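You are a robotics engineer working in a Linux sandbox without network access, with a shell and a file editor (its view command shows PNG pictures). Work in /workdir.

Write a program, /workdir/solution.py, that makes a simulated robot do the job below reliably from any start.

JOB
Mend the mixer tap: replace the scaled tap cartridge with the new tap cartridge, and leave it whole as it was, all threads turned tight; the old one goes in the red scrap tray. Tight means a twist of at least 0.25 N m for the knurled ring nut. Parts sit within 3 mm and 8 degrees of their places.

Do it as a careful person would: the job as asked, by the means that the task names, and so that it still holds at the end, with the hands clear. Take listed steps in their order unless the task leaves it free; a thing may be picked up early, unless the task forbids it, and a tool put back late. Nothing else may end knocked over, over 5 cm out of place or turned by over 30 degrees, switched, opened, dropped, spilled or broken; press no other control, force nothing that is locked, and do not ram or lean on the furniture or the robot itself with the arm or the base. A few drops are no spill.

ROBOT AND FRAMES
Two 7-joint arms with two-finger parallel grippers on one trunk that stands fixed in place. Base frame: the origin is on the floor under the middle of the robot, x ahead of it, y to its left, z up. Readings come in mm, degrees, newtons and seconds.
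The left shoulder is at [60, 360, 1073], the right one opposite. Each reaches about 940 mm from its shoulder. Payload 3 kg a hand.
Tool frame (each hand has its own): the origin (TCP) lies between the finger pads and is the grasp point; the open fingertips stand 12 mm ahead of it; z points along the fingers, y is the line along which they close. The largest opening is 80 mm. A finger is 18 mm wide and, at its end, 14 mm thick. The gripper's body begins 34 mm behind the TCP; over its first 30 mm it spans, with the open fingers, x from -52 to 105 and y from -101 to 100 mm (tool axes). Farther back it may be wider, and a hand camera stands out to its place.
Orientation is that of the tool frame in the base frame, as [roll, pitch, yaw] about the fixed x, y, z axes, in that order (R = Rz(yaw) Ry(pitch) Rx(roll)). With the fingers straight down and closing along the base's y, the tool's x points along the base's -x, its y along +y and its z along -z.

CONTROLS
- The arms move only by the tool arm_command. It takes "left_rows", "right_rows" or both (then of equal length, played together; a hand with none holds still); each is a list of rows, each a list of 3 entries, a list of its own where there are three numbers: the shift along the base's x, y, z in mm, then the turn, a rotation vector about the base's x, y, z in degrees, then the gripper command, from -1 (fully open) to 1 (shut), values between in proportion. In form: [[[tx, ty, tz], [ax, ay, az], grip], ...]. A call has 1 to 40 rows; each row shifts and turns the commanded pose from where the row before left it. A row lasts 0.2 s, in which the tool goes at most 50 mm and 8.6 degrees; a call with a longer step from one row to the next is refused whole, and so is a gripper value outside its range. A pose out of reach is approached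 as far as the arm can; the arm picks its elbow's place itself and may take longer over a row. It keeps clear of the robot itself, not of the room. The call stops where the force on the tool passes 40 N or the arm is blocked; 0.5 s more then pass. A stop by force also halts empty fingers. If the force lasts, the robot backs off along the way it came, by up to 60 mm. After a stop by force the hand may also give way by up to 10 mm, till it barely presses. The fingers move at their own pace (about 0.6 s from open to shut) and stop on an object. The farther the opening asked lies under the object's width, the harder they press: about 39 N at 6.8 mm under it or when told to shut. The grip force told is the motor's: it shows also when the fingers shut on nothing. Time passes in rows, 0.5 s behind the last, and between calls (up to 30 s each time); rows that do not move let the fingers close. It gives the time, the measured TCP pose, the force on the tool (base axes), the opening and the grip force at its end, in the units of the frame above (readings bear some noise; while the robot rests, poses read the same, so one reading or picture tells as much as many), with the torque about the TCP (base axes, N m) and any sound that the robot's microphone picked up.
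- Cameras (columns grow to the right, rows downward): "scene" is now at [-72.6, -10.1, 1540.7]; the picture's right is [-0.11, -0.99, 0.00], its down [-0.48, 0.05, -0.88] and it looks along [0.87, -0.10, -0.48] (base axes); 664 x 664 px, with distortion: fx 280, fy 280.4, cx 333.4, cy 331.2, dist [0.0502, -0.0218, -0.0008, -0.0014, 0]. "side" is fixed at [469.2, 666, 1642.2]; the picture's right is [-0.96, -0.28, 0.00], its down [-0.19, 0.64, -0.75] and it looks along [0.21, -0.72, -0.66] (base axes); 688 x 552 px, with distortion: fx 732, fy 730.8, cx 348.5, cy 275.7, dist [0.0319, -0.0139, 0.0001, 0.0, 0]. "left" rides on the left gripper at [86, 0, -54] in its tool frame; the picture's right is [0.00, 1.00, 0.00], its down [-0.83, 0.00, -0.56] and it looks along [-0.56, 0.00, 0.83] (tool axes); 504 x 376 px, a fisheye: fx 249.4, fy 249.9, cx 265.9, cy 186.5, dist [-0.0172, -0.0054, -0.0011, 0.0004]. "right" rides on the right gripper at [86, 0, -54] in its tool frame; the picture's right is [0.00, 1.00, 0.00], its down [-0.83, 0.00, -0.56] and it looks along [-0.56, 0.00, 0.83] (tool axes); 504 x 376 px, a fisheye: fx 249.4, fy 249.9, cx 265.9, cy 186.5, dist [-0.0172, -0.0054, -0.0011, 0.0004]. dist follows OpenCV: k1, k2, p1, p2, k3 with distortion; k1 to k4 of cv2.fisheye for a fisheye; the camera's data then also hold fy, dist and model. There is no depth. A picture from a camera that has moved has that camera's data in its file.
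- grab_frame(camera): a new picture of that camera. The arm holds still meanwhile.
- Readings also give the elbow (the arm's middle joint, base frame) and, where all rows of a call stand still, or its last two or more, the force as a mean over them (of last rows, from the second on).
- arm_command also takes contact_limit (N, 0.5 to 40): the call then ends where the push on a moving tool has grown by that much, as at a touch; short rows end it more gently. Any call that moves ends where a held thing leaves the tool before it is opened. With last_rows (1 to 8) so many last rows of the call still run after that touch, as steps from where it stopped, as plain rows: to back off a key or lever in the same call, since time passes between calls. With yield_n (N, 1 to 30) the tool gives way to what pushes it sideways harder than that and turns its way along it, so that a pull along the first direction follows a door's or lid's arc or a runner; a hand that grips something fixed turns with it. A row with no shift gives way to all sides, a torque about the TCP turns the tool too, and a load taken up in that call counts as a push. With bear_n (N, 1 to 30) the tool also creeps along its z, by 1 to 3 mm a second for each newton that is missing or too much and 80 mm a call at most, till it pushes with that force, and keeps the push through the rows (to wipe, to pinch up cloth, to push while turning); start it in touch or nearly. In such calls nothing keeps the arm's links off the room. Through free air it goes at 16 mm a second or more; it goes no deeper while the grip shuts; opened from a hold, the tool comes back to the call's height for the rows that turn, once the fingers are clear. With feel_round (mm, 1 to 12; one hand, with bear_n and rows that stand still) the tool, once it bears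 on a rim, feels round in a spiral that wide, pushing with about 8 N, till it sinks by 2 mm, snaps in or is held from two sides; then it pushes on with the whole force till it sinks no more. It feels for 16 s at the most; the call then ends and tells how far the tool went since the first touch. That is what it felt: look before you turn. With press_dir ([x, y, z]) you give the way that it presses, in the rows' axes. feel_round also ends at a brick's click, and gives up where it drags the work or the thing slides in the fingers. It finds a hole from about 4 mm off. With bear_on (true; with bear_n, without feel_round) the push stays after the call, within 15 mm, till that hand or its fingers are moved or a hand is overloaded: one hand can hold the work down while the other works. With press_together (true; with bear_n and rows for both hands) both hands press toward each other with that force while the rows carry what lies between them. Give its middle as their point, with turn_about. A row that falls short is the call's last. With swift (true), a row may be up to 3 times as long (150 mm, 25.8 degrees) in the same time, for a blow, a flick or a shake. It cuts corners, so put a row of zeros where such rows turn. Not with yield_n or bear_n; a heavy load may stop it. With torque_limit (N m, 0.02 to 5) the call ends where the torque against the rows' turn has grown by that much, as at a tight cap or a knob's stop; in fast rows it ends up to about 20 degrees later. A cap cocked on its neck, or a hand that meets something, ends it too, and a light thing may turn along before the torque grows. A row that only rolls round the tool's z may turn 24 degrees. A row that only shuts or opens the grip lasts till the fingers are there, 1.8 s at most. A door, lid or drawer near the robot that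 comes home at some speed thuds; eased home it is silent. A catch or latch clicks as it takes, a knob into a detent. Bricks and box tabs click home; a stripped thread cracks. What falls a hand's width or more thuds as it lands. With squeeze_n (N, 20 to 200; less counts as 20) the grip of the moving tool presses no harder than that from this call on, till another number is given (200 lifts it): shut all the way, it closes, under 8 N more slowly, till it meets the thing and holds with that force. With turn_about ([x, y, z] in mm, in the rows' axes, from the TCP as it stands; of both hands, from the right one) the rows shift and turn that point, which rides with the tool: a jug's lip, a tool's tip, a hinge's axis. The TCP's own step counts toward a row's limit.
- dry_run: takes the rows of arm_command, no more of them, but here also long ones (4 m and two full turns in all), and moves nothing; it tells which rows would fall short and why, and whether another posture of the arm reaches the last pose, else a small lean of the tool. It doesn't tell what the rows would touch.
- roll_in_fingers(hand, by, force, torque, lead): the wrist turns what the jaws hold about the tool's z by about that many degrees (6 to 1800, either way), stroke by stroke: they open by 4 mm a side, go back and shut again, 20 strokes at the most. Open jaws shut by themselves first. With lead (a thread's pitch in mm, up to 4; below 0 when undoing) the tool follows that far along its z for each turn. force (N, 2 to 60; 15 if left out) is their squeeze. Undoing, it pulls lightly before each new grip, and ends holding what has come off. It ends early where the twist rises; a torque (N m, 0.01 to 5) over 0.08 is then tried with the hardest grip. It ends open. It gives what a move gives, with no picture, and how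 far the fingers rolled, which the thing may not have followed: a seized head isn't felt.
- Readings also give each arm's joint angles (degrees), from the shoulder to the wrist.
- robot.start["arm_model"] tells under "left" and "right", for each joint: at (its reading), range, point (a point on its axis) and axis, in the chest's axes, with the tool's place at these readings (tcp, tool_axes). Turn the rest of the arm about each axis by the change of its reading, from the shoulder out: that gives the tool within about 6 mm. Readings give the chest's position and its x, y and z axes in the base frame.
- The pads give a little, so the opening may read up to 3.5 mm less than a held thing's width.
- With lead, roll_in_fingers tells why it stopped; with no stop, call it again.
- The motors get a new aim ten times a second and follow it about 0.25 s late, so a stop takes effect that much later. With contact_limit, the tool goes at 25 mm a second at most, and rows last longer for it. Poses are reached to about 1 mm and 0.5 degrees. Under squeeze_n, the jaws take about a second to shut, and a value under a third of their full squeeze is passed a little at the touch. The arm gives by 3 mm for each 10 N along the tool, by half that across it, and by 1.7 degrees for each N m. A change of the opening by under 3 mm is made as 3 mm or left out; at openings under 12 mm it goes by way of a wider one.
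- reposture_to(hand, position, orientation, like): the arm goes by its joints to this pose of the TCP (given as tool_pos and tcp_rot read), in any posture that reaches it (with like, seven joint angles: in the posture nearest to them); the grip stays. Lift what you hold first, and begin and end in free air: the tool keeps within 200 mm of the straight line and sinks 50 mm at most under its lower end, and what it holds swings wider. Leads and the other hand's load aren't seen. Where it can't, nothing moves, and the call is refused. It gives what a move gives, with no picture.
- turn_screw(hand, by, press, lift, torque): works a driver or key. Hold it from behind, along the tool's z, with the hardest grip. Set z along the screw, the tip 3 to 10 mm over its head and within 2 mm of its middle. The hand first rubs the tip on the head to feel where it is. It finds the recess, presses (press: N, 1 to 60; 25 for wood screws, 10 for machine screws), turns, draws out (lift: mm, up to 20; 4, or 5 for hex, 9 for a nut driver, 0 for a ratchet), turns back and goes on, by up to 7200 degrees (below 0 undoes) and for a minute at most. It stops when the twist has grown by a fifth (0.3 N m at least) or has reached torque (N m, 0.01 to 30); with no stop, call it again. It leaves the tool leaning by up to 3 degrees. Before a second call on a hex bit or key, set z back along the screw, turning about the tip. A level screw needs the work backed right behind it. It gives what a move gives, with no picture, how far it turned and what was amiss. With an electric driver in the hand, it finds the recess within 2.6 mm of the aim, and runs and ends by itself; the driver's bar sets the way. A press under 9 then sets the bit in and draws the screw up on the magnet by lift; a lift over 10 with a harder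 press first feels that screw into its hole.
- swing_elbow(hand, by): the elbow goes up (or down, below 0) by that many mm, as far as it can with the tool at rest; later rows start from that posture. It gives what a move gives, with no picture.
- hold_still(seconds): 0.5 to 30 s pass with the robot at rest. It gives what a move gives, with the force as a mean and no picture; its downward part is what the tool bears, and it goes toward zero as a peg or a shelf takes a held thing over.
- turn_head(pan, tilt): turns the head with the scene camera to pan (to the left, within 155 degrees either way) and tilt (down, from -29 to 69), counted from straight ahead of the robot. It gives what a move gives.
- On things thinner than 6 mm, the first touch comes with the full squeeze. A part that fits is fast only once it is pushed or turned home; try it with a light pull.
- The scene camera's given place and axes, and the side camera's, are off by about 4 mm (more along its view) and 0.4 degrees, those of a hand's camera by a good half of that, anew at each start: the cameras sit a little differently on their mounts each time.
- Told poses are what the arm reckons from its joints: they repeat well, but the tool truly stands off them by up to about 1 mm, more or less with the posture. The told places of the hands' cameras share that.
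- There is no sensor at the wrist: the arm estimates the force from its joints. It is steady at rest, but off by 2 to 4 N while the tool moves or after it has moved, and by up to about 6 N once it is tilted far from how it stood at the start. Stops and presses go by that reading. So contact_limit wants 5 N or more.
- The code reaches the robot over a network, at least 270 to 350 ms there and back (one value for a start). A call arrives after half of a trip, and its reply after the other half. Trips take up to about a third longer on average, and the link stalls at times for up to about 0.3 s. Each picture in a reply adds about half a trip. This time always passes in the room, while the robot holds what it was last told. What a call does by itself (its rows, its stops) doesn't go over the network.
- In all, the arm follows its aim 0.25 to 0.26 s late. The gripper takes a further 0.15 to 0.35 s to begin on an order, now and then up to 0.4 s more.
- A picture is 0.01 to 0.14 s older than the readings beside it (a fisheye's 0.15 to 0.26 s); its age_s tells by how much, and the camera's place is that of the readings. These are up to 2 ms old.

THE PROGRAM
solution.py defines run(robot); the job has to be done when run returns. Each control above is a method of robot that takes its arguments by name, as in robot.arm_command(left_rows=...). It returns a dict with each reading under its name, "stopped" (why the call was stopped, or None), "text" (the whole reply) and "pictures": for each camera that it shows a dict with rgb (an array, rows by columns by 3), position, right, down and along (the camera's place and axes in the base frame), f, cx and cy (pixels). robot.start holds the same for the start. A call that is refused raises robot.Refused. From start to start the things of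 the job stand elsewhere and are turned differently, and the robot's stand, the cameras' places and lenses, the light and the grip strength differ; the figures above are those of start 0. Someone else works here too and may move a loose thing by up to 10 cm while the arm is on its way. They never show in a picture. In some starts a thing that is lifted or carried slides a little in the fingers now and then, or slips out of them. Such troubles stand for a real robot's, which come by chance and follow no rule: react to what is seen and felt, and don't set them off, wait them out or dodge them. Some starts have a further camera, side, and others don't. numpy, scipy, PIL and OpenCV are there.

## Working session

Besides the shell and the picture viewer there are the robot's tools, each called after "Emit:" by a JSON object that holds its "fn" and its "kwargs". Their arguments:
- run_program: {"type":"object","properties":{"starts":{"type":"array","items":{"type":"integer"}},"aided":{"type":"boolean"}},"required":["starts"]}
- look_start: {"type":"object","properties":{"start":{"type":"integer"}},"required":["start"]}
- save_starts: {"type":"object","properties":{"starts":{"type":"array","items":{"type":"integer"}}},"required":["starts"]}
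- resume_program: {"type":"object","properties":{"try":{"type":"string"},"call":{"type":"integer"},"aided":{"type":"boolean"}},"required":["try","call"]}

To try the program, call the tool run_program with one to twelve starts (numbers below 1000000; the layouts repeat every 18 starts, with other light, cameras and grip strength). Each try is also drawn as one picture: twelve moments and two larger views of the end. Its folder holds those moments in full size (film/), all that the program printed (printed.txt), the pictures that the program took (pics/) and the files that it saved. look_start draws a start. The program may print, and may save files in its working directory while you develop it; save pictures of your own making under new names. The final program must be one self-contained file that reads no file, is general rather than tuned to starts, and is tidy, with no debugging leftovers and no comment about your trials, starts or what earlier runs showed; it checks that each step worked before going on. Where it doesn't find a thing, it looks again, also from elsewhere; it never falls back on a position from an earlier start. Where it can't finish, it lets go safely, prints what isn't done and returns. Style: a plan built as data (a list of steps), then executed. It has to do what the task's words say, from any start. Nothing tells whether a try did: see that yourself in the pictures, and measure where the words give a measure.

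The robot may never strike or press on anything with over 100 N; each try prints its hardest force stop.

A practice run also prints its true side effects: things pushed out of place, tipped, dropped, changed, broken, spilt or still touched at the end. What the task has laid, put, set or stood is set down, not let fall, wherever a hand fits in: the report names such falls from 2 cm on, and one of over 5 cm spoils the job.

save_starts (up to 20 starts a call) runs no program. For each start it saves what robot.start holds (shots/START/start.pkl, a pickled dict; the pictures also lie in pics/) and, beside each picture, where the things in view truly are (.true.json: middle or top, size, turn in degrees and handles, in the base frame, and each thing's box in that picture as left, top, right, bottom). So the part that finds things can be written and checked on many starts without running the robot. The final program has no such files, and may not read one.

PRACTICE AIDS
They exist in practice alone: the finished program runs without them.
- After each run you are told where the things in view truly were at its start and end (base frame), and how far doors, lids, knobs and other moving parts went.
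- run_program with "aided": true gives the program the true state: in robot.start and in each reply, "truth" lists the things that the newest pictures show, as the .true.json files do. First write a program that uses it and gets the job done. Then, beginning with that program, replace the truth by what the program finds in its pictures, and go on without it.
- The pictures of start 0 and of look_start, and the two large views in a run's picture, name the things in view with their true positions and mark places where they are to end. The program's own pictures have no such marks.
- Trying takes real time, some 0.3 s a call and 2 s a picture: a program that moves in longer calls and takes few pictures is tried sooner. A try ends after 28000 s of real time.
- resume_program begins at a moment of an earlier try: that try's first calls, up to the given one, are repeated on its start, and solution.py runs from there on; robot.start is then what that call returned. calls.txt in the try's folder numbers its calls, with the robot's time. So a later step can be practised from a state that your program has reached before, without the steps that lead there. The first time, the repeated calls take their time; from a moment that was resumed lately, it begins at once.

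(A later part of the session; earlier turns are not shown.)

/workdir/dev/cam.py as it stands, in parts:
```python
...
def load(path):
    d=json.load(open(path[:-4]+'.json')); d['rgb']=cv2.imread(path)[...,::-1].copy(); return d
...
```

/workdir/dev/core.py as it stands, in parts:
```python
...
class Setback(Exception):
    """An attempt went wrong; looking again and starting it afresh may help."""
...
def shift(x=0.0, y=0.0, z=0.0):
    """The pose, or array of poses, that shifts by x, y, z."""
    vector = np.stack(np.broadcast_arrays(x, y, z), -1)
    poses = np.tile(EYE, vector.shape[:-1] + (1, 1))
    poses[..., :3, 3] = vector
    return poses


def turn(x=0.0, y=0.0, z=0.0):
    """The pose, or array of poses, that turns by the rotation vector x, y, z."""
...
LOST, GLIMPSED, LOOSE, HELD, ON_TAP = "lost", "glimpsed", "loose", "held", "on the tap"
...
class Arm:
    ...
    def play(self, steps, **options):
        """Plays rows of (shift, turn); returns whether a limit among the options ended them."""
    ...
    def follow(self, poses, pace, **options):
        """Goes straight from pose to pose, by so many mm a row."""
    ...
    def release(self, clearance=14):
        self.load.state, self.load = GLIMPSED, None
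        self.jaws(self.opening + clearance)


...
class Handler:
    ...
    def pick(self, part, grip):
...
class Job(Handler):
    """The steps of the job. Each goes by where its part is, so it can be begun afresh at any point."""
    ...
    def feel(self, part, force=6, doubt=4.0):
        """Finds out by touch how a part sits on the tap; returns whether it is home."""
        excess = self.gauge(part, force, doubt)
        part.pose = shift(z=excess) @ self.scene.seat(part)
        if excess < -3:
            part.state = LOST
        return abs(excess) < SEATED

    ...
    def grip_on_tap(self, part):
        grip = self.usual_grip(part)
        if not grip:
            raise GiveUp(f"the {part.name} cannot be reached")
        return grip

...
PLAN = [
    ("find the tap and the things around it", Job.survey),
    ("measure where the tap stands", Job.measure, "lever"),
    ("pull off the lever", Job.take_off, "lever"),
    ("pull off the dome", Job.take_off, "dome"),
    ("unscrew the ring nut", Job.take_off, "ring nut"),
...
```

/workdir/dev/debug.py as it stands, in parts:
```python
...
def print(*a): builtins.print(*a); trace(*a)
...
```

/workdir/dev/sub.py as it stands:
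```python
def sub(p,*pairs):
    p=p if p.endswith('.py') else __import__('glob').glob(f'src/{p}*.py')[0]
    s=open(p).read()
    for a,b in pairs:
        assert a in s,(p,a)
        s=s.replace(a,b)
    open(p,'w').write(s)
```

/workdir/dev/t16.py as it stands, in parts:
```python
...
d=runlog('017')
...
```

View /workdir/runs/034_start10019/film.png

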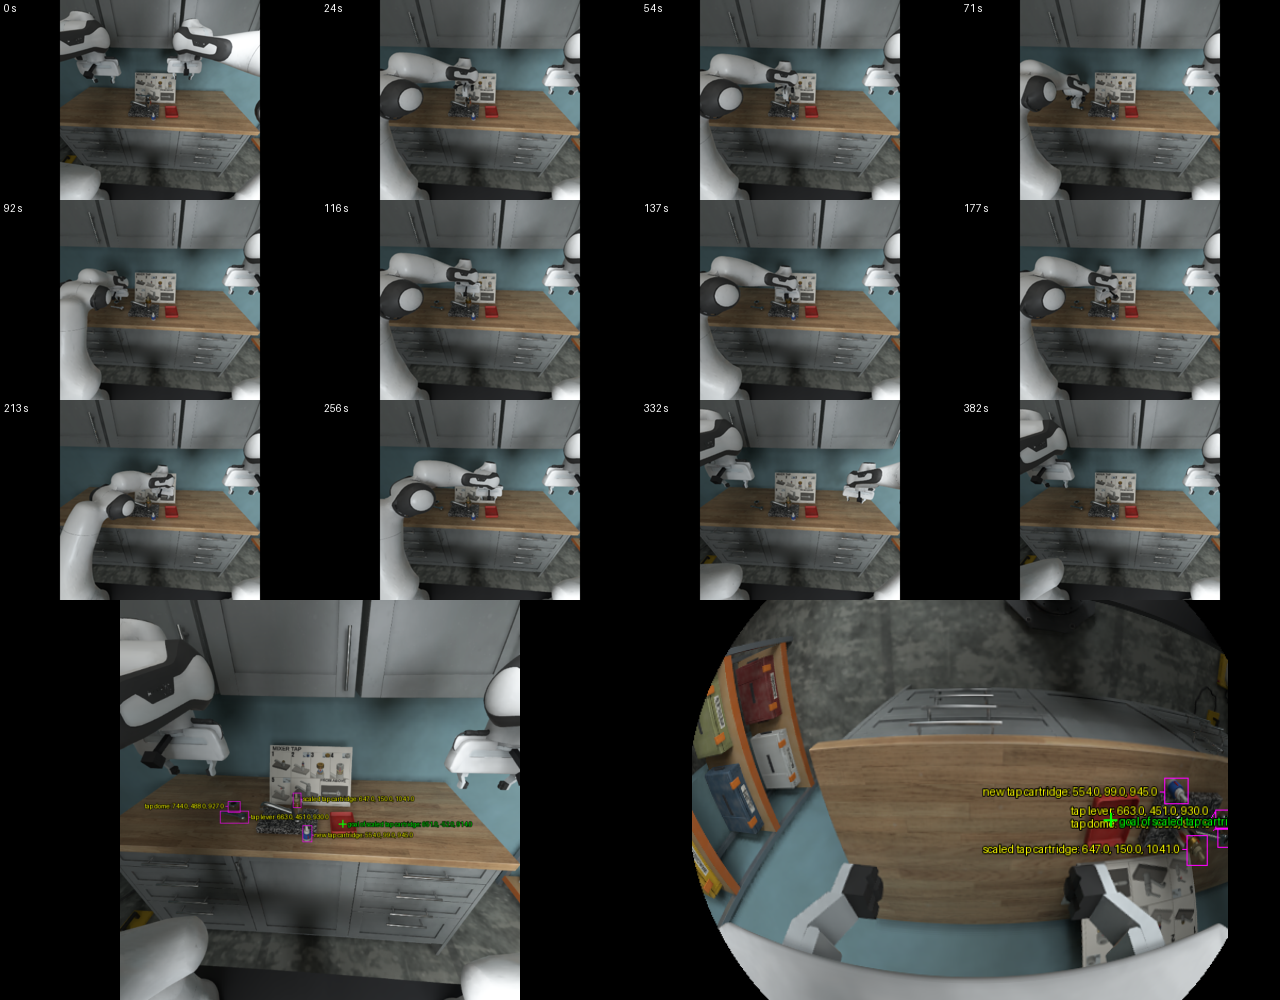

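```bash
cd /workdir/dev; cat sb.sh; ./sb.sh 034_start10019 8 8 | cut -c1-260 | tail -40; cat debug.py | head -80
```

```text
#!/bin/bash
# sb.sh run before after [max]: context of setbacks
grep -m${4:-3} -B$2 -A$3 "setback" /workdir/runs/$1*/trace.txt | sed -E 's/^ +//; s/np\.float64//g; s/array//g' | cut -c1-${W:-175}
#26 t76 l n17  [647.4, 149.8, 1089.3] yaw -0.1 tilt 0.2 F [0.7, 0.7, 0.4] Tz -0.04 w 77.2  
#27 t79 l n12 {'contact_limit': 8} [647.7, 149.7, 1043.6] yaw 0.4 tilt 0.2 F [0.9, 0.9, -1.3] Tz -0.18 w 77.2  
#28 t81 l n1  [647.6, 150.6, 1044.1] yaw 0.4 tilt 0.2 F [0.2, 2.9, -1.0] Tz -0.09 w 51.1  
#29 t85 l n12 {'contact_limit': 40} [647.7, 149.6, 1068.2] yaw 0.4 tilt 0.1 F [0.1, 1.2, -4.0] Tz -0.14 w 51.1  ['heard: pop']
> rearrange dome:held
plan_move 1 grips 56 spots 0.1s ('left', 'w', 51.1, 'grasp', ([-0. ,  0.2, 25.1]), 'picktilt 0', ([763.8, 466. , 935.1]), 'tilt 0', 'stance', 0, 'cost 35')
> carry dome:held
#30 t92 l n31  [764.3, 465.9, 965.8] yaw -0.1 tilt 0.1 F [-0.2, 2.7, -1.4] Tz -0.09 w 9.4 STOP the held thing left the tool; the comman 
setback: the dome slipped
> recover
> locate dome:lost
#32 t97 l n11  [764.4, 465.8, 1080.4] yaw 44.8 tilt 0.1 F [-0.3, 3.0, -1.2] Tz -0.13 w 80.0  
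fit flat q 0.25 s 48 dome [920.4 311.5 927.2] tilt 180 yaw -180.0 | TRUE#33 [744.0, 488.0, 927.0] tilt 0 yaw -110.0
fit flat q 1.21 s 74 dome [743.7 487.7 927.2] tilt 0 yaw -180.0 | TRUE#33 [744.0, 488.0, 927.0] tilt 0 yaw -110.0
> inspect dome:lost
#34 t102 l n11  [744.2, 487.5, 1001.7] yaw 0.1 tilt 0.1 F [2.5, -0.2, -2.5] Tz 0.0 w 80.0  
#36 t108 l n20  [744.4, 487.2, 1002.9] yaw -120.1 tilt 0.1 F [-0.3, 1.7, 0.3] Tz -0.19 w 80.0  
--
#61 t171 l n2  [647.6, 150.2, 1044.2] yaw 175.1 tilt 0.1 F [0.2, 1.0, 0.2] Tz -0.14 w 60.5  
#62 t173 l n1  [647.7, 150.2, 1044.7] yaw 175.1 tilt 0.3 F [1.4, 1.9, -0.9] Tz -0.17 w 46.8  
#63 t177 l n13  [648.0, 150.6, 1048.2] yaw 50.7 tilt 0.4 F [0.7, 2.3, -1.5] Tz -0.12 w 46.4  
#64 t180 l n12 {'contact_limit': 12} [647.9, 149.7, 1072.0] yaw 50.5 tilt 0.4 F [-1.6, -0.4, -3.8] Tz -0.1 w 46.4  
> rearrange ring nut:held
plan_move 1 grips 56 spots 0.1s ('left', 'w', 46.4, 'grasp', ([ 0. ,  0. , 16.5]), 'picktilt 0', ([638. , 592. , 926.5]), 'tilt 0', 'stance', 0, 'cost 36')
> carry ring nut:held
#65 t184 l n30  [643.5, 350.9, 1058.3] yaw 48.2 tilt 0.1 F [-1.7, 0.4, 0.1] Tz -0.11 w 22.2 STOP the held thing left the tool; the comman 
setback: the ring nut slipped
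> recover
> locate ring nut:lost
#67 t189 l n9  [643.8, 351.0, 1079.2] yaw 15.1 tilt 0.2 F [0.1, 1.6, -1.6] Tz -0.07 w 80.0  
#69 t196 l n25  [643.8, 350.4, 1080.6] yaw -150.1 tilt 0.1 F [1.9, 1.9, -0.3] Tz -0.06 w 80.0  
#71 t202 l n23  [618.7, 341.2, 1080.0] yaw 0.2 tilt 0.2 F [0.6, 1.0, 0.8] Tz -0.23 w 80.0  
fit flat q 0.30 s 2 ring nut [730.4  30.9 953.5] tilt 0 yaw -180.0 | TRUE#72 [-47.0, 406.0, 11.0] tilt 0 yaw -5.0
> inspect ring nut:lost
#73 t208 l n20  [731.4, 31.1, 1028.5] yaw -120.1 tilt 0.4 F [1.3, 2.0, -1.0] Tz -0.09 w 80.0  


# ======================= DEV ONLY =======================
import time, pickle, traceback
np.set_printoptions(precision=1, suppress=True, linewidth=200)
NM = {'lever': 'tap lever', 'dome': 'tap dome', 'ring nut': 'knurled ring nut', 'scaled cartridge': 'scaled tap cartridge', 'new cartridge': 'new tap cartridge', 'tray': 'tray', 'leaflet': 'tap leaflet'}
TRUTH = {}; VIEWS = []; DEPTH = [0]; LOG = []
import builtins
TRACE = open('trace.txt', 'w')
def trace(*a): builtins.print(*a, file=TRACE, flush=True)
def print(*a): builtins.print(*a); trace(*a)
class Spy:
    def __init__(s, robot): s.r = robot; s.start = robot.start; s.Refused = robot.Refused; s.n = 0; s.t = 0; s.hook = None
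    def __getattr__(s, name):
        def call(**k):
            if s.hook: k = s.hook(name, k) or k
            o = getattr(s.r, name)(**k); s.n += 1; s.t = o.get('t', s.t)
            LOG.append((name, k, o))
            if name == 'grab_frame':
                for t in o.get('truth', []): TRUTH[t['name']] = (s.n, t)
            if name in ('swing_elbow', 'reposture_to'): trace('  ' * DEPTH[0] + f'#{s.n} t{s.t:.0f}', name, k, o[k['hand'] + '_tool_pos'], o[k['hand'] + '_joint angles'], o['text'].split('\n')[0][:100])
            if name == 'arm_command':
                h = 'left' if 'left_rows' in k else 'right'; rows = k[h + '_rows']
                ex = [l[:150] for l in o['text'].split('\n') if l and not l.startswith(('left_', 'right_', 't:', 'chest', 'head', 'left joints', 'right joints', 'stops so far', 'stopped in'))]
                r = Rotation.from_euler('xyz', o[h + '_tcp_rot'], True).as_matrix() @ DOWN[:3, :3]
                trace('  ' * DEPTH[0] + f"#{s.n} t{s.t:.0f} {h[0]} n{len(rows)}", {a: b for a, b in k.items() if 'rows' not in a} or '', o[h + '_tool_pos'], 'yaw %.1f tilt %.1f' % (heading(r[:, 0]), angle_between(r[:, 2], UP)), 'F', o[h + '_force'], 'Tz', o[h + '_ft_torque'][2], 'w', o[h + '_opening'], ('STOP ' + o['stopped'].split(': ', 1)[-1][:40]) if o['stopped'] else '', ex or '')
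            return o
        return call
def say(*a): trace('  ' * DEPTH[0] + ' '.join(str(x) for x in a))
def versus(thing, pose=None):
    b = Body(thing.shape, thing.pose if pose is None else pose)
    s = f"{thing.name} {b.middle} tilt {angle_between(b.pose[:3, 2], UP):.0f} yaw {wrap(heading(b.pose[:3, 0]) - 180):.1f}"
    if NM[thing.name] in TRUTH:
        n, t = TRUTH[NM[thing.name]]; s += f" | TRUE#{n} {t.get('centre')} tilt {t.get('tilt')} yaw {t.get('yaw')}"
    return s
def traced(cls, name):
    f = getattr(cls, name)
    def g(self, *a, **k):
        th = [x for x in a if isinstance(x, Thing)] or [x.load for x in a if isinstance(x, Arm) and x.load]
        say('>', name, *[t.name + ':' + t.state for t in th]); DEPTH[0] += 1
        try: r = f(self, *a, **k)
        finally: DEPTH[0] -= 1
        if name in ('inspect', 'confirm', 'check_hold', 'gauge'): say('<', name, r, *[versus(t) for t in th], *[t.state for t in th])
        return r
    setattr(cls, name, g)
for _n in 'inspect locate confirm check_hold pick carry rearrange recover gauge unscrew offer screw_down fetch take_off'.split(): traced(Job, _n)
_best_fit = best_fit
def best_fit(thing, batches, evidences, step, leaning):
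    f = _best_fit(thing, batches, evidences, step, leaning); say('  fit', 'lean' if leaning else 'flat', 'q %.2f s %.0f' % (f.quality, f.score), versus(thing, f.body.pose)); return f
_refine = refine
def refine(body, evidences, spread, *a, **k):
    f = _refine(body, evidences, spread, *a, **k)
    if k.get('stiffness'): say('  refine q %.2f s %.0f' % (f.quality, f.score), f.body.middle - body.middle, turn_between(body.pose, f.body.pose))
    return f
_plan_move = plan_move
def plan_move(scene, part, options, spots, *a, **k):
    t = time.time(); m = _plan_move(scene, part, options, spots, *a, **k)
    say('  plan_move', len(options), 'grips', len(spots), 'spots %.1fs' % (time.time() - t), m and (m.grip.arm.side, 'w', float(m.grip.width), 'grasp', origin(m.grip.grasp), 'picktilt %.0f' % angle_between((part.pose @ m.grip.grasp)[:3, 2], -UP), origin(m.pose), 'tilt %.0f' % angle_between(m.pose[:3, 2], -UP), 'stance', int(m.stance), 'cost %.0f' % m.cost)); return m
_calibrate = calibrate
def calibrate(ev, bodies):
    c, T = _calibrate(ev, bodies); say('calib', origin(c), turn_between(EYE, c), 'tap', origin(T), '%.2f' % heading(T[:3, 0]), TRUTH.get('tap dome', (0, {}))[1].get('centre')); return c, T
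CASES = []; JOB = []; SPY = []
_view = Arm.view
def _numbered(self, reply=None):
    v = _view(self, reply); v.n = 0 if reply else SPY[0].n; v.side = self.side; v.corr = self.correction; return v
Arm.view = _numbered
_evidence = Scene.evidence
def _case(self, view, thing, wary=False):
    import sys
    f = sys._getframe(1); names = []
    while f: names.append(f.f_code.co_name); f = f.f_back
    kind = next((n for n in names if n in ('confirm', 'check_hold', 'inspect', 'locate', 'glimpse')), '?')
    CASES.append(dict(kind=kind, thing=thing.name, n=view.n, side=view.side, corr=invert(view.told) @ view.pose, tap=self.tap, things={k: (t.pose.copy(), t.state) for k, t in self.things.items()}))
    JOB[:] = [self]
    return _evidence(self, view, thing, wary)
Scene.evidence = _case
_run = run
def run(robot):
    spy = Spy(robot); SPY[:] = [spy]
    if 'chaos' in globals(): chaos(spy)
```

```bash
cd /workdir/runs/033_start10019; cat printed.txt; wc -l calls.txt; ls pics | wc -l; grep -n -i "hold_still" calls.txt | head
```

```text
find the tap and the things around it
measure where the tap stands
pull off the lever
pull off the dome
unscrew the ring nut
put the scaled cartridge into the tray
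  setback: the scaled cartridge slipped
  setback: the jaws did not get hold of the scaled cartridge
  setback: the jaws did not get hold of the scaled cartridge
  setback: the jaws did not get hold of the scaled cartridge
  setback: the jaws did not get hold of the scaled cartridge
  setback: the jaws did not get hold of the scaled cartridge
  setback: the jaws did not get hold of the scaled cartridge
  setback: the jaws did not get hold of the scaled cartridge
  setback: the jaws did not get hold of the scaled cartridge
  setback: the jaws did not get hold of the scaled cartridge
seat the new cartridge
screw the ring nut tight
push the dome on
push the lever on
clear the hands
The tap is mended.
237 calls.txt
54
78:78 221.1 s hold_still
```

```bash
cd /workdir/runs/033_start10019; sed -n 72,185p calls.txt | cut -c1-150 | awk '{printf "%s | ", $0; if (NR%3==0) print ""}'; ls pics | grep png | tr '\n' ' '; ls; cat /workdir/dev/mont.py
```

```text
72 202.8 s grab_frame | 73 209.6 s arm_command | 74 212.8 s arm_command | 
75 214.3 s arm_command | 76 217.6 s arm_command | 77 219.2 s arm_command | 
78 221.1 s hold_still | 79 224.9 s arm_command | 80 225.3 s grab_frame | 
81 229.7 s arm_command | 82 230.1 s grab_frame | 83 243.1 s arm_command | 
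84 246.4 s arm_command | 85 247.7 s arm_command | 86 249.0 s arm_command | 
87 250.9 s arm_command | 88 252.3 s arm_command | 89 256.5 s arm_command | 
90 259.8 s arm_command | 91 261.8 s arm_command | 92 263.2 s arm_command | 
93 264.9 s arm_command | 94 269.2 s arm_command | 95 272.5 s arm_command | 
96 274.0 s arm_command | 97 275.5 s arm_command | 98 279.0 s arm_command | 
99 282.3 s arm_command | 100 284.3 s arm_command | 101 285.8 s arm_command | 
102 287.4 s arm_command | 103 291.8 s arm_command | 104 295.1 s arm_command | 
105 296.4 s arm_command | 106 298.5 s arm_command | 107 299.9 s arm_command | 
108 301.5 s arm_command | 109 308.1 s arm_command | 110 309.4 s arm_command | 
111 312.7 s arm_command | 112 314.7 s arm_command | 113 316.1 s arm_command | 
114 317.8 s arm_command | 115 320.8 s arm_command | 116 324.1 s arm_command | 
117 325.4 s arm_command | 118 327.4 s arm_command | 119 328.8 s arm_command | 
120 330.2 s arm_command | 121 334.1 s arm_command | 122 337.4 s arm_command | 
123 339.6 s arm_command | 124 341.1 s arm_command | 125 342.6 s arm_command | 
126 345.5 s arm_command | 127 348.8 s arm_command | 128 350.7 s arm_command | 
129 352.2 s arm_command | 130 354.0 s arm_command | 131 360.4 s arm_command | 
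132 363.7 s arm_command | 133 364.9 s arm_command | 134 366.7 s arm_command | 
135 370.0 s arm_command | 136 374.7 s arm_command | 137 375.1 s grab_frame | 
138 378.5 s arm_command | 139 380.0 s arm_command | 140 381.7 s arm_command | 
141 382.1 s grab_frame | 142 385.7 s arm_command | 143 386.0 s grab_frame | 
144 390.8 s arm_command | 145 391.2 s grab_frame | 146 398.0 s arm_command | 
147 398.3 s grab_frame | 148 402.1 s arm_command | 149 403.7 s arm_command | 
150 407.6 s arm_command | 151 407.9 s grab_frame | 152 410.8 s arm_command | 
153 414.0 s arm_command | 154 416.5 s arm_command | 155 418.9 s arm_command | 
156 421.0 s arm_command | 157 422.7 s arm_command | 158 424.6 s arm_command | 
159 426.4 s arm_command | 160 428.7 s arm_command | 161 431.1 s arm_command | 
162 432.6 s arm_command | 163 437.7 s arm_command | 164 438.1 s grab_frame | 
165 441.6 s arm_command | 166 444.1 s arm_command | 167 451.0 s arm_command | 
168 451.4 s grab_frame | 169 453.8 s arm_command | 170 456.4 s arm_command | 
171 458.8 s arm_command | 172 460.8 s arm_command | 173 461.9 s arm_command | 
174 464.1 s arm_command | 175 465.4 s arm_command | 176 467.4 s arm_command | 
177 472.6 s arm_command | 178 474.5 s arm_command | 179 477.8 s arm_command | 
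180 479.8 s arm_command | 181 484.6 s arm_command | 182 486.1 s arm_command | 
183 489.3 s arm_command | 184 491.3 s arm_command | 185 496.4 s arm_command | 
000_left.png 000_right.png 000_scene.png 000_side.png 004_left.png 014_left.png 016_left.png 019_left.png 033_left.png 046_left.png 090_left.png 093_left.png 095_left.png 105_left.png 107_left.png 170_left.png 174_left.png 177_left.png 179_left.png 181_left.png 186_left.png 200_left.png 204_left.png 243_left.png 247_left.png 261_left.png 266_left.png calls.txt
film
film.png
pics
printed.txt
solution.py
import sys,cv2,numpy as np,glob,os
def mont(files,out,cols=3,scale=1.0,crop=None):
    ims=[]
    for f in files:
        i=cv2.imread(f)
        if crop: i=i[crop[1]:crop[3],crop[0]:crop[2]]
        i=cv2.resize(i,None,fx=scale,fy=scale,interpolation=cv2.INTER_CUBIC if scale>1 else cv2.INTER_AREA)
        cv2.putText(i,f.split('/')[-3][:14]+' '+os.path.basename(f)[:-4],(4,14),0,0.45,(0,255,255),1); ims.append(i)
    tile(ims,out,cols)
def tile(ims,out,cols):
    h=max(i.shape[0] for i in ims);w=max(i.shape[1] for i in ims)
    ims=[cv2.copyMakeBorder(i if i.ndim==3 else cv2.cvtColor(i,cv2.COLOR_GRAY2BGR),0,h-i.shape[0],0,w-i.shape[1],0) for i in ims]
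    while len(ims)%cols: ims.append(np.zeros_like(ims[0]))
    cv2.imwrite(out,np.vstack([np.hstack(ims[i:i+cols]) for i in range(0,len(ims),cols)]))
if __name__=='__main__':
    import argparse
    a=argparse.ArgumentParser();a.add_argument('files',nargs='+');a.add_argument('-c',type=int,default=3);a.add_argument('-s',type=float,default=1);a.add_argument('-r',type=int,nargs=4);a.add_argument('-o',default='/workdir/m.png')
    a=a.parse_args();mont(a.files,a.o,a.c,a.s,a.r)
```

```bash
cd /workdir/runs/033_start10019/pics; python3 /workdir/dev/mont.py 090_left.png 093_left.png 095_left.png 105_left.png 107_left.png 170_left.png -c 3 -s 0.85; for n in 090 093 095 105 107 170; do python3 -c "
import json;d=json.load(open('${n}_left.json'));print('$n',{k:d[k] for k in d if k in('position','along','t','time')})"; done
```

```text
090 {'position': [631.8, 532.2, 1025.0], 'along': [0.3952, 0.3946, -0.8295]}
093 {'position': [567.0, -76.3, 1097.1], 'along': [0.545, 0.1481, -0.8253]}
095 {'position': [711.0, 7.0, 1097.9], 'along': [-0.3954, -0.3957, -0.8289]}
105 {'position': [625.6, 233.5, 1199.9], 'along': [0.1467, -0.5414, -0.8279]}
107 {'position': [730.8, 170.9, 1200.4], 'along': [-0.5422, -0.1446, -0.8278]}
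170 {'position': [694.6, 21.7, 1049.3], 'along': [-0.2746, -0.4935, -0.8253]}Traceback (most recent call last):
  File "/workdir/dev/mont.py", line 18, in <module>
    a=a.parse_args();mont(a.files,a.o,a.c,a.s,a.r)
                     ~~~~^^^^^^^^^^^^^^^^^^^^^^^^^
  File "/workdir/dev/mont.py", line 8, in mont
    cv2.putText(i,f.split('/')[-3][:14]+' '+os.path.basename(f)[:-4],(4,14),0,0.45,(0,255,255),1); ims.append(i)
                  ~~~~~~~~~~~~^^^^
IndexError: list index out of range
```

View /workdir/m.png

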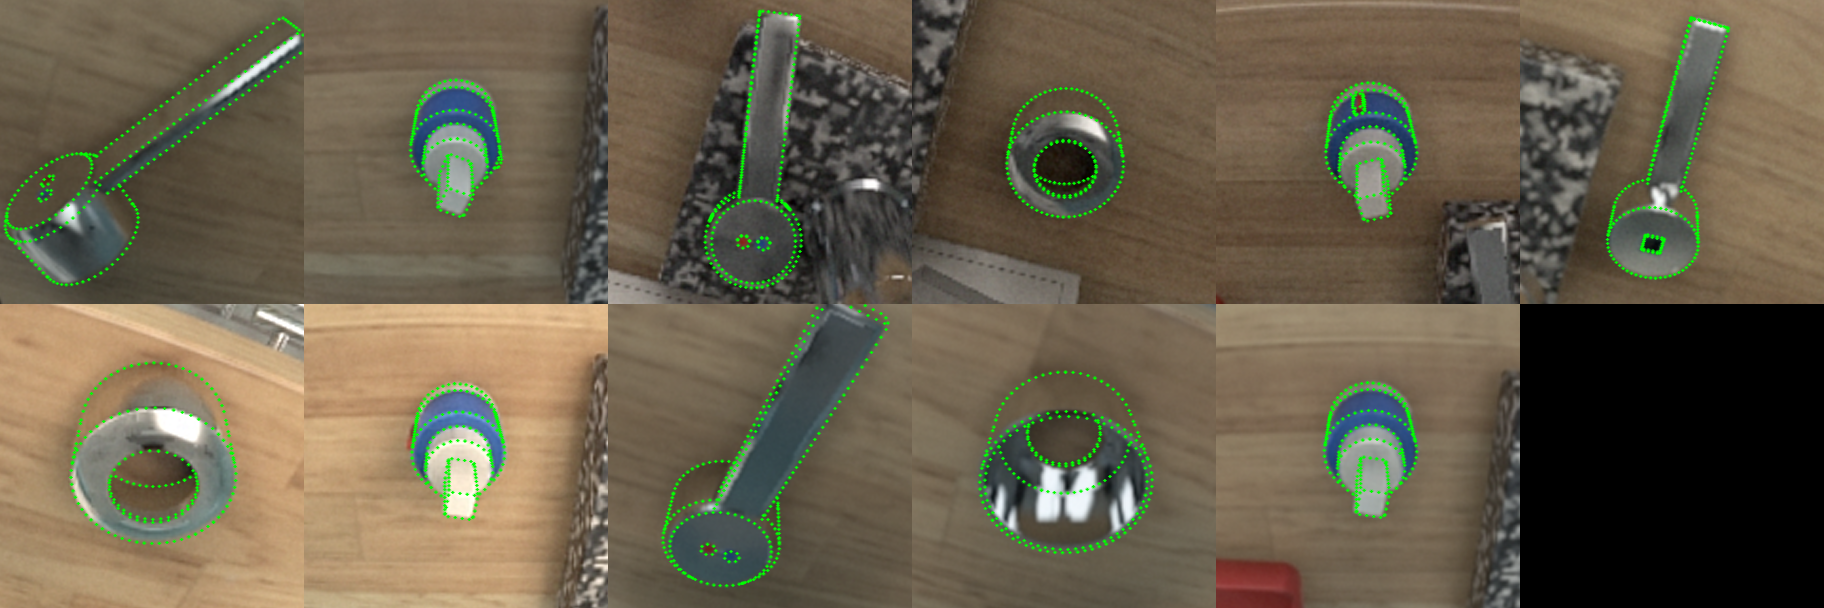

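```bash
P=/workdir/runs/033_start10019/pics; python3 /workdir/dev/mont.py $P/{093,095,105,107,170,174}_left.png -c 3 -s 0.9
```

```text
(no output)
```

View /workdir/m.png

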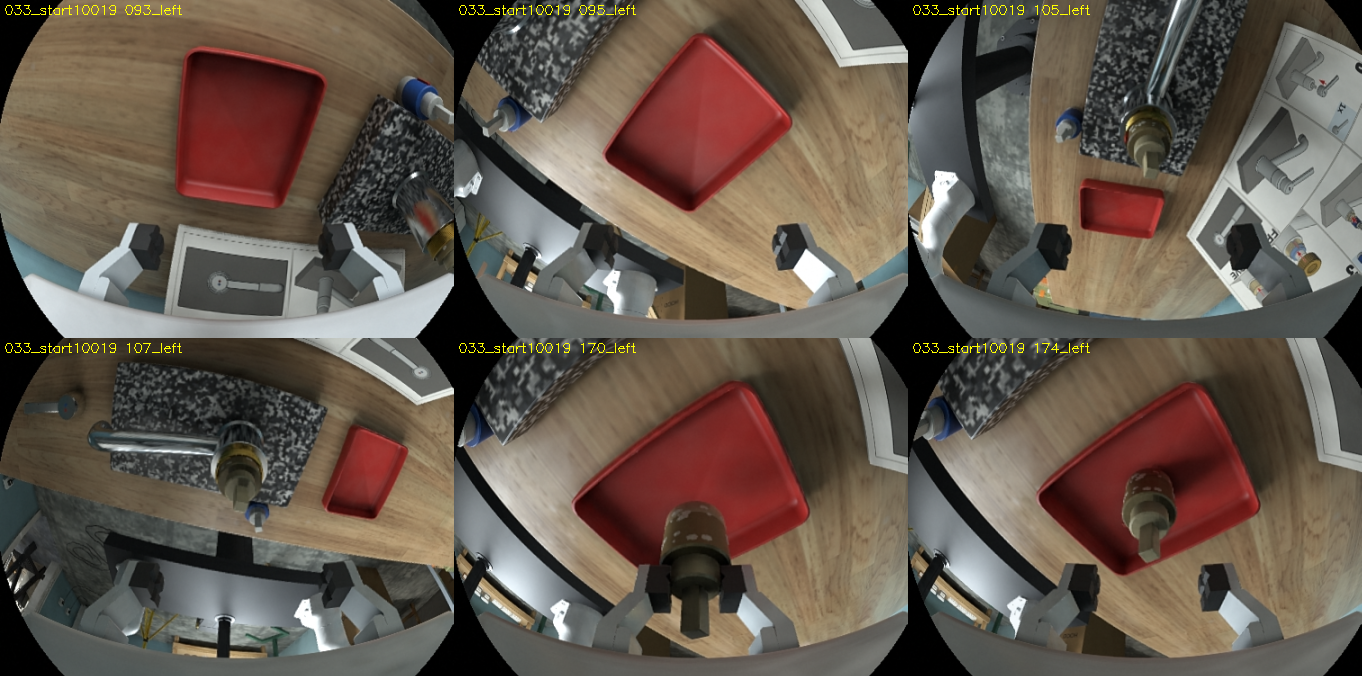

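```bash
cd /workdir; cat > solution.py <<'E'
def run(robot):
    s = robot.start
    for k in ('t','left_tool_pos','left_tcp_rot','left_opening','left_force','stopped'): print(k, s.get(k))
    r = robot.grab_frame(camera='left')
    for t in r.get('truth', []):
        if 'scaled' in t['name']: print({k: t[k] for k in t if k in ('name','centre','tilt','yaw','size')})
E
cat dev/src/25_things.py; cat dev/src/15_shapes.py
```

```text
# ---------------------------------------------------------------------------------------------
# The things of the job
# ---------------------------------------------------------------------------------------------

LOST, GLIMPSED, LOOSE, HELD, ON_TAP = "lost", "glimpsed", "loose", "held", "on the tap"
UPRIGHT, LYING, OVERTURNED, UNSTEADY = range(4)


@dataclass(eq=False)
class Thing(Body):
    """Something on the worktop, and what is known of its whereabouts."""
    name: str
    colour: str                         # the material that gives it away in a picture
    rests: tuple = ((0, 0, 1),)         # which of its own directions may point up when it lies still
    keyed: bool = True                  # whether its spin about its own axis shows
    key: tuple = ()                     # the side with the one mark that tells its quarter turns apart
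    state: str = LOST

    def orientations(self):
        """The ways in which it may lie on a level surface."""
        for up in self.rests:
            for yaw in range(0, 360, 20) if self.keyed or abs(up[2]) < 0.9 else [0]:
                yield turn(z=yaw) @ turn(*swing(np.array(up), UP))

    def difference(self, poses):
        """By how many mm and degrees its pose differs from others, as far as it shows."""
        tilted = angle_between(self.pose[:3, 2], poses[..., :3, 2])
        turned = norm(turn_between(self.pose, poses)) if self.keyed else tilted
        return norm(rotate(poses, self.shape.middle) + origin(poses) - self.middle), turned


@dataclass(eq=False)
class Part(Thing):
    """A part of the tap. Heights count from its underside."""
    seat: float = 0.0                   # height of its underside on the tap
    mouth: float = 0.0                  # how far above its seat it first meets the tap
    holds: tuple = ()                   # (height, width) of grips across it, the usual one first
    spin: float = -90.0                 # the hand's yaw in the usual grip
    leeway: float = 180.0               # how far from that the yaw may be
    crown: tuple = ()                   # (height, opening) at which fingertips press on its top
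    length: float = 0.0                 # width of a grip along its axis
    wall: float = 0.0                   # how far off the axis such a grip lies
    rolls: bool = True                  # whether it lies alike on all of its sides
    settles: float = 30.0               # the tilt from which it still falls back upright
    haunts: tuple = ()                  # itself as it lay each time that it had to be moved

    def usual_grasp(self, offset=0.0):
        """The hand's pose in the part's frame, from straight above."""
        return shift(z=self.holds[0][0]) @ turn(z=self.spin + offset) @ DOWN

    def stance(self, poses):
        """How it would come to rest if let go at these poses."""
        tilt = angle_between(poses[..., :3, 2], UP)
        lying = (np.abs(tilt - 90) <= 16) & (self.rolls | (np.abs(poses[..., 2, 0] - 0.2) < 0.55))
        return np.select([tilt <= self.settles, lying, tilt > 160], [UPRIGHT, LYING, OVERTURNED], UNSTEADY)


def things_of_the_job():
    ring = dict(rests=((0, 0, 1), (1, 0, 0), (0, 0, -1)), keyed=False, wall=15)
    plug = dict(rests=((0, 0, 1), (1, 0, 0)), seat=96, mouth=29, crown=(70, 0), length=70, settles=18)
    things = [
        Thing(LEAFLET, EYE, "leaflet", "paper"),
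        Thing(TRAY, EYE, "tray", "red"),
        Part(NEW_CARTRIDGE, EYE, "new cartridge", "blue", **plug, leeway=45, key=(0, 1, 0),
             holds=((50.5, 23.8), (20, 35), (53, 23.8))),
        Part(OLD_CARTRIDGE, EYE, "scaled cartridge", "beige", **plug, keyed=False,
             holds=((20, 35), (50.5, 23.8), (53, 23.8))),
        Part(NUT, EYE, "ring nut", "brass", **ring, seat=113.5, mouth=15, crown=(21, 29), length=21,
             holds=((16.5, 47), (10, 47), (3, 47))),
        Part(DOME, EYE, "dome", "sky", **ring, seat=109, mouth=26, crown=(33.8, 30), length=34,
             holds=((25, 51.5), (16, 51.5), (8, 51.5))),
        Part(LEVER, EYE, "lever", "sky", seat=147, mouth=19, crown=(27, 0), length=27, wall=8,
             holds=((19, 43), (10, 43), (7, 43), (3.5, 43)), spin=180, leeway=0, rolls=False, settles=38,
             rests=((0, 0, 1), (-0.41, 0, 0.91), (-0.13, 1, 0), (-0.13, -1, 0), (0.11, 0, -1))),
    ]
    return {thing.name: thing for thing in things}

# ---------------------------------------------------------------------------------------------
# What the things look like. A part's frame lies in the middle of its underside; on the tap its
# x points along the spout. The tap's frame lies on its axis, at the level of the worktop.
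# ---------------------------------------------------------------------------------------------

SLAB_TOP = 34.0
TAP_TOP = 166.0         # the top of a seated cartridge's stem
NUT_TRAVEL = 4.5        # how far the nut goes along its thread
SLAB = Shape(Box((-90, 170), (-75, 75), (0, SLAB_TOP - 1), "granite"), step=7)
TAP = Shape(
    Lathe((0, 33, "chrome"), (28.5, 33, "chrome"), (28.5, 36, "chrome"), (25, 37, "chrome"),
          (25, 109, "chrome"), (20, 109, "brass"), (20, 125, "brass"), (18, 125, "chrome"),
          (18, 96, "chrome"), (0, 96, "chrome")),
    rod((20, 72), (150, 104), 9.5, "chrome"),
    rod((150, 104), (156, 74), 9.5, "chrome"), step=4)
WHOLE_TAP = Shape(*SLAB.solids, *TAP.solids, rod((0, 109), (0, 174), 23, "chrome"),
                  rod((0, 166), (99, 184), 7, "chrome"), step=7)
TRAY = Shape(
    Box((-55, 55), (-70, 70), (0, 4), "red"),
    *(Box((side * 52, side * 55), (-70, 70), (0, 25), "red") for side in (-1, 1)),
    *(Box((-55, 55), (side * 67, side * 70), (0, 25), "red") for side in (-1, 1)), step=6)
LEAFLET = Shape(Box((0, 2), (-210, 210), (0, 305), "paper", at=turn(y=30)), step=14)

LEVER = Shape(
    Lathe((0, 0, "chrome"), (21.5, 0, "chrome"), (21.5, 24, "chrome"), (18.5, 27, "chrome"),
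          (0, 27, "chrome")),
    Box((-4.5, 4.5), (-4.5, 4.5), (-0.2, 1), "chrome"),
    Box((0, 84.3), (-8.3, 8.3), (-3, 3), "chrome", at=shift(16, 0, 22) @ turn(y=-10)),
    *(Lathe((0, 26, colour), (2.7, 26, colour), (2.7, 27.8, colour), (0, 27.8, colour), at=shift(y=y))
      for colour, y in (("red", 4.5), ("blue", -4.5))))
DOME = Shape(Lathe((24.2, 0, "chrome"), (25.7, 0, "chrome"), (24.7, 31.2, "chrome"),
                   (13, 34.3, "chrome"), (13, 32.8, "chrome"), (23.2, 29.8, "chrome")))
NUT = Shape(Lathe((20.3, 0, "brass"), (23.4, 0, "brass"), (23.4, 20.4, "brass"),
                  (12.2, 21, "brass"), (12.2, 17.5, "brass"), (20.3, 17.5, "brass")))
NEW_CARTRIDGE = Shape(
    Lathe((0, 0, "white"), (17.5, 0, "white"), (17.5, 9, "blue"), (17.5, 34, "blue"),
          (11.9, 34, "white"), (11.9, 47, "white"), (0, 47, "white")),
    Box((-4.5, 4.5), (-4.5, 4.5), (47, 70), "white"),
    Box((-2, 2), (17, 19.5), (15, 32), "red"))
OLD_CARTRIDGE = Shape(
    Lathe((0, 0, "beige"), (17.5, 0, "beige"), (17.5, 10, "olive"), (17.5, 34, "olive"),
          (11.9, 34, "beige"), (11.9, 47, "beige"), (5.3, 47, "beige"), (5.3, 70, "beige"), (0, 70, "beige")))

FINGERTIP = 12.0


@functools.cache
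def hand_shape(opening):
    """The gripper, in the tool frame."""
    fingers = [Box((-wide, wide), (side * (opening / 2 + inner), side * (opening / 2 + outer)), z, "hand")
               for side in (-1, 1)
               for wide, inner, outer, z in ((9, 0, 14, (-9, FINGERTIP)), (10, 4, 21, (-19, -9)),
                                             (10.5, 9, 28, (-34, -19)))]
    return Shape(*fingers,
                 Box((-22, 22), (-101, 101), (-44, -34), "hand"),
                 Box((-32, 32), (-101, 101), (-100, -44), "hand"),
                 Box((-52, -32), (-45, 45), (-110, -43.5), "hand"), step=8)


CAMERA_AND_WRIST = Shape(
    Box((-20, 20), (-24, 24), (-32, 0), "hand", at=shift(86, 0, -54) @ turn(y=-34)),
    rod((90, -75), (35, -125), 10, "hand"),
    rod((0, -100), (0, -260), 55, "hand"), step=16)


def hand_points(opening):
    """Points all over the hand, in the tool frame."""
    return np.concatenate([hand_shape(round(opening)).skin, CAMERA_AND_WRIST.skin])
```

Emit:
{"fn": "resume_program", "kwargs": {"try": "033_start10019", "call": 86, "aided": true}}

```text
start 10019: the program ran to its end; ended at 250 s after 1 calls; force stops 0; side effects: none; picture: runs/035_start10019/film.png
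truly, at the start (base frame, mm): new tap cartridge middle [554.0, 99.0, 945.0], turned -66.0 degrees; tap dome middle [648.0, 150.0, 1036.0], turned -90.0 degrees; tap lever middle [648.0, 190.0, 1077.0], turned -90.0 degrees; tray top [651.0, -52.0, 914.0], turned -86.0 degrees; red scrap tray middle [651.0, -52.0, 922.0], turned -86.0 degrees
truly, at the end (base frame, mm): new tap cartridge middle [554.0, 99.0, 945.0], turned -66.0 degrees; knurled ring nut middle [693.0, 592.0, 921.0], turned 3.0 degrees; tap dome middle [765.0, 466.0, 927.0], turned -90.0 degrees; tap lever middle [657.0, 449.0, 930.0], turned -90.0 degrees; scaled tap cartridge middle [648.0, 150.0, 1046.0], turned -91.0 degrees; tray top [651.0, -52.0, 914.0], turned -86.0 degrees; tap leaflet middle [891.0, 114.0, 1043.0], turned -90.0 degrees; red scrap tray middle [651.0, -52.0, 922.0], turned -86.0 degrees
truly, parts that move: top left new kitchen units drawer slides from 0 (shut) to 475 (open) mm: 0 at the start, 0 to 0 on the way, 0 at the end; second left new kitchen units drawer slides from 0 (shut) to 475 (open) mm: 0 at the start, 0 to 0 on the way, 0 at the end; third left new kitchen units drawer slides from 0 (shut) to 475 (open) mm: 0 at the start, 0 to 0 on the way, 0 at the end; top right new kitchen units drawer slides from 0 (shut) to 475 (open) mm: 0 at the start, 0 to 0 on the way, 0 at the end
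t 249.0
left_tool_pos [648.3, 150.3, 1056.2]
left_tcp_rot [-179.9, 0.1, 105.0]
left_opening 49.9
left_force [1.1, 1.3, -1.8]
stopped None
{'name': 'scaled tap cartridge', 'centre': [648.0, 150.0, 1046.0], 'size': [35.0, 37.0, 70.0], 'yaw': -91.0, 'tilt': 2}
```

```bash
cd /workdir/dev; sed -n 80,120p debug.py; for f in e16 e17 e18; do echo "== $f"; cat $f.py; done; cat build.sh sub.py; cat src/40_scene.py | sed -n 1,140p
```

```text
    if 'chaos' in globals(): chaos(spy)
    try: _run(spy)
    except Exception: traceback.print_exc(); print(traceback.format_exc())
    finally: pickle.dump(dict(start=robot.start, log=LOG, cases=CASES, charts=JOB and (np.float16(JOB[0].wood), np.float16(JOB[0].inland.values), JOB[0].speckle)), open('log.pkl', 'wb'))
== e16


def tumble(job, part, rng):
    """practice only: lets a part fall sideways"""
    job.fetch(part); arm = job.main
    spots, costs = free_spots(job.scene, part, arm); spot = spots[np.argmin(costs + 0.3 * np.abs(job.scene.inland.at(spots) - 230))]
    job.travel(arm, moved_to(turn(z=90) @ DOWN, spot + 125 * UP))
    arm.follow([arm.pose @ turn(x=rng.choice([-1, 1]) * rng.uniform(55, 72))], 20)
    arm.release(30); arm.play(np.zeros((4, 6))); part.pose = shift(*spot); part.state = LOST
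    arm.follow([moved_to(turn(z=90) @ DOWN, spot + 170 * UP)], 20)
    print('  TUMBLED', part.name)
_fit = Job.fit
def messy_fit(job, part):
    if not hasattr(part, 'messed') and part.name in ('lever',):
        part.messed = True
        tumble(job, part, np.random.default_rng(int(abs(job.main.robot.start['left_tool_pos'][1]) * 10)))
    return _fit(job, part)
PLAN[:] = [(w, messy_fit if a is _fit else a, *n) for w, a, *n in PLAN]
_run0 = run
def run(robot):
    global PLAN
    PLAN[:] = PLAN[:3] + [PLAN[-2]] + [('again', lambda j, p: (delattr(p, 'messed'), j.take_off(p)), 'lever'), PLAN[-2]] * 2 + [PLAN[-1]]
    _run0(robot)
== e17


def run(robot):
    def nut():
        t = [t for t in robot.grab_frame(camera='left')['truth'] if 'nut' in t['name']]
        return t[0]['yaw'] if t else None
    def call(yaw, grip, n=1):
        o = robot.arm_command(left_rows=[[[0, 0, 0], [0, 0, yaw / n], grip]] * n + [[[0, 0, 0], [0, 0, 0], grip]])
        heard = [l for l in o['text'].split('\n') if 'heard' in l]
        return '%.0f/%s:%.2f%s' % (o['left_tcp_rot'][2], nut(), o['left_ft_torque'][2], heard or '')
    print('start', call(0, -0.5), call(0, 1), call(0, 1))
    print('tight', *[call(-6, 1) for _ in range(4)])
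    print('undo', *[call(20, 1, 2) for _ in range(6)])
    print('tight', *[call(-5, 1) for _ in range(28)])
== e18


_carry = Job.carry
def carry(job, part, move, into=None):
    if into and not hasattr(into, 'fooled'):
        into.fooled = True
        d = shift(-50, 45, 0) if job.main.robot.start['left_tool_pos'][1] % 2 < 1 else shift(20, -35, 0)
        into.pose = d @ into.pose; move.pose = d @ move.pose
        print('  FOOLED', origin(d))
    return _carry(job, part, move, into)
Job.carry = carry
def quit_holding(job, part):
    job.fetch(part); job.travel(job.main, shift(z=80) @ job.main.pose)
    if job.main.robot.start['left_tool_pos'][1] % 2 < 1:
        def no(*a): raise Setback('no way (test)')
        job.rearrange = no
    raise GiveUp('this is a test')
PLAN[6:] = [('quit', quit_holding, 'dome')]
#!/bin/bash
# build.sh [extra files...]: core.py = the sources; ../solution.py = core + extras
cd /workdir/dev; cat src/*.py > core.py; cat core.py "$@" > ../solution.py
def sub(p,*pairs):
    p=p if p.endswith('.py') else __import__('glob').glob(f'src/{p}*.py')[0]
    s=open(p).read()
    for a,b in pairs:
        assert a in s,(p,a)
        s=s.replace(a,b)
    open(p,'w').write(s)


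# ---------------------------------------------------------------------------------------------
# What is known of the worktop
# ---------------------------------------------------------------------------------------------

class Chart:
    """Values over the floor plan in front of the robot."""
    CELL, CORNER, SIZE = 2.0, np.array([-100.0, -1100.0]), (700, 1100)

    def __init__(self, values):
        self.values = np.float32(values)

    @classmethod
    def cells(cls, points):
        return tuple(np.clip((points[..., axis] - cls.CORNER[axis]) / cls.CELL + 0.5, 0, size - 1).astype(int)
                     for axis, size in enumerate(cls.SIZE))

    @classmethod
    def places(cls, height, every=1):
        x, y = np.indices(cls.SIZE, np.float32)[:, ::every, ::every] * cls.CELL + cls.CORNER[:, None, None]
        return np.stack([x, y, 0 * x + height], -1)

    @classmethod
    def depth_in(cls, mask):
        """How far inside a region each place lies."""
        return Chart(cls.CELL * cv2.distanceTransform(np.uint8(mask), cv2.DIST_L2, 5))

    def at(self, points):
        return self.values[self.cells(points)]


class Relief(Chart):
    """The height of bodies on the worktop, widened by a margin, and no lower than a floor."""

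    def __init__(self, bodies, level, margin=0.0, floor=0.0):
        self.level = level
        heights = np.full(self.SIZE, level + floor, np.float32)
        for body in bodies:
            points = place(body.pose, body.shape.skin)
            np.maximum.at(heights, self.cells(points), points[:, 2])
        heights = cv2.morphologyEx(heights, cv2.MORPH_CLOSE, np.ones((9, 9), np.uint8))
        super().__init__(cv2.dilate(heights, disc(2 * round(margin / self.CELL) + 1)))

    def lack(self, poses, points):
        """How far each pose has to rise for its points to be clear; negative where it may sink."""
        lacks = []
        for batch in np.array_split(np.float32(poses.reshape(-1, 4, 4)), poses.size // 3200 + 1):
            placed = place(batch, np.float32(points))
            lacks.append((self.at(placed) - placed[..., 2]).max(-1))
        return np.concatenate(lacks).reshape(poses.shape[:-2])


def peaks(values, size, count):
    """The indices of the highest local maxima."""
    found = np.argwhere((values == cv2.dilate(values, np.ones((size, size), np.uint8))) & (values > 0.1))
    return [tuple(index) for index in found[np.argsort(-values[tuple(found.T)])[:count]]]


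def find_tap(views):
    """The best fit of the tap on its slab, whose height is not known yet."""
    evidences, guesses = [Evidence(view, beyond=0.3) for view in views], []
    offsets = shift(*grid(*[np.arange(-60, 61, 15)] * 2))
    for evidence in evidences:
        view, granite = evidence.view, evidence.layers[MATERIALS.index("granite")]
        for pixel in peaks(blur(np.maximum(granite, 0), 14), 61, 2):
            ray = view.ground(view.eye[2] - 1)[pixel] - view.eye
            for depth, yaw in itertools.product(np.geomspace(220, 720, 13), range(0, 180, 15)):
                poses = shift(*view.eye + depth * ray) @ offsets @ turn(z=yaw) @ shift(-40, 0, -SLAB_TOP)
                template = Template(Body(SLAB, poses[len(poses) // 2]), evidence, 5, occluders=[])
                scores = template.score(poses, 6) * template.pixels_per_mm ** 2
                guesses.append((scores.max(), poses[scores.argmax()]))
    if not guesses:
        return None
    pose = max(guesses, key=lambda guess: guess[0])[1]
    pose = refine(Body(SLAB, pose), evidences, [15, 15, 25, 0, 0, 8, 0], (8, 3)).body.pose
    fits = [refine(Body(WHOLE_TAP, pose @ either), evidences, [6, 6, 12, 0, 0, 3, 0], (4, 1.5))
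            for either in (EYE, shift(80) @ turn(z=180))]
    return max(fits, key=lambda fit: fit.score)


class Scene:
    """The worktop, the tap on it and the things of the job."""
    CABINETS = (60.0, 510.0)        # wall cabinets may hang this far behind the tap and over the worktop
    WALL = 400.0                    # and the wall may be this far behind it

    def __init__(self):
        self.things = things_of_the_job()
        self.tap = EYE
        self.wood = np.zeros(Chart.SIZE, np.float32)
        self.inland = Chart(self.wood)
        self.speckle = None
        self.setbacks, self.random = 0, np.random.default_rng(0)

    @property
    def level(self):
        return self.tap[2, 3]

    @property
    def inward(self):
        """The direction from the worktop's front to its back; the tap's slab stands square to it."""
        across = self.tap[:3, 1]
        return across * np.sign(across @ origin(self.tap))

    def seat(self, part):
        return self.tap @ shift(z=part.seat)

    def on_axis(self, body, within):
        return norm(body.middle[:2] - origin(self.tap)[:2]) < within + norm(body.shape.middle[:2])

    def move_tap(self, pose):
        self.tap = pose
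        for part in self.things.values():
            if part.state == ON_TAP:
                part.pose = self.seat(part)

    def bodies(self, without=None, states=(GLIMPSED, LOOSE, ON_TAP)):
        things = [thing for thing in self.things.values() if thing.state in states and thing is not without]
        return [Body(SLAB, self.tap), Body(TAP, self.tap), *things]

    def relief(self, margin, without=None, floor=0.0):
        return Relief(self.bodies(without), self.level, margin, floor)

    def headroom(self, points):
        """How far points are from the wall and its cabinets."""
        behind, above = (points - origin(self.tap)) @ self.inward, points[..., 2] - self.level
        return np.minimum(np.maximum(self.CABINETS[0] - behind, self.CABINETS[1] - above), self.WALL - behind)

    def whims(self, count):
        """Costs that make for a different choice after a setback."""
        return self.random.uniform(0, 6 * min(self.setbacks, 4), count)

    def supports(self, thing):
        """The relief of what a thing may lie on."""
        tray = self.things["tray"]
        trays = [tray] if tray.state != LOST else []
        return Relief([Body(SLAB, self.tap), *trays] if isinstance(thing, Part) else [], self.level)

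    def chart(self, view):
        """Adds the wood that a view shows to the worktop's outline."""
```

```bash
cd /workdir/dev; python3 - <<'E'
from sub import sub
sub('70',
('''    def usual_grip(self, part):
''','''    def feel_after_setback(self, part):
        """A part that has dropped back onto the tap may not sit home, which a picture hardly shows."""
        if part.state == ON_TAP and self.scene.setbacks:
            self.feel(part, doubt=15)

    def usual_grip(self, part):
'''),
('''        if part.state == ON_TAP and self.scene.setbacks:
            self.feel(part, doubt=15)
        for _ in range(8):''','''        self.feel_after_setback(part)
        for _ in range(8):'''),
('''        scene, tray = self.scene, self.scene.things["tray"]
''','''        scene, tray = self.scene, self.scene.things["tray"]
        self.feel_after_setback(part)
'''))
E
cat > e19.py <<'E'


_scrap = Job.scrap
def messy_scrap(job, part):
    """practice only: lets the cartridge fall back into the tap"""
    if not hasattr(part, 'messed'):
        part.messed = True
        rng = np.random.default_rng(int(abs(job.main.robot.start['left_tool_pos'][1]) * 10))
        job.pick(part, job.grip_on_tap(part)); arm = job.main
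        a, z = rng.choice([0, 3, 6, 12, 40]) * rng.choice([-1, 1]), rng.uniform(-8, 8)
        arm.follow([shift(rng.uniform(-1, 1), rng.uniform(-1, 1), z) @ arm.pose @ turn(z=a)], 4)
        arm.release(30); arm.play(np.zeros((4, 6))); part.state = LOST
        print('  DROPPED BACK', a, round(z, 1))
        raise Setback('test')
    return _scrap(job, part)
PLAN[:] = [(w, messy_scrap if a is _scrap else a, *n) for w, a, *n in PLAN[:6]] + PLAN[-1:]
E
./build.sh debug.py e19.py; python3 -c "import ast;ast.parse(open('../solution.py').read())"
```

```text
(no output)
```

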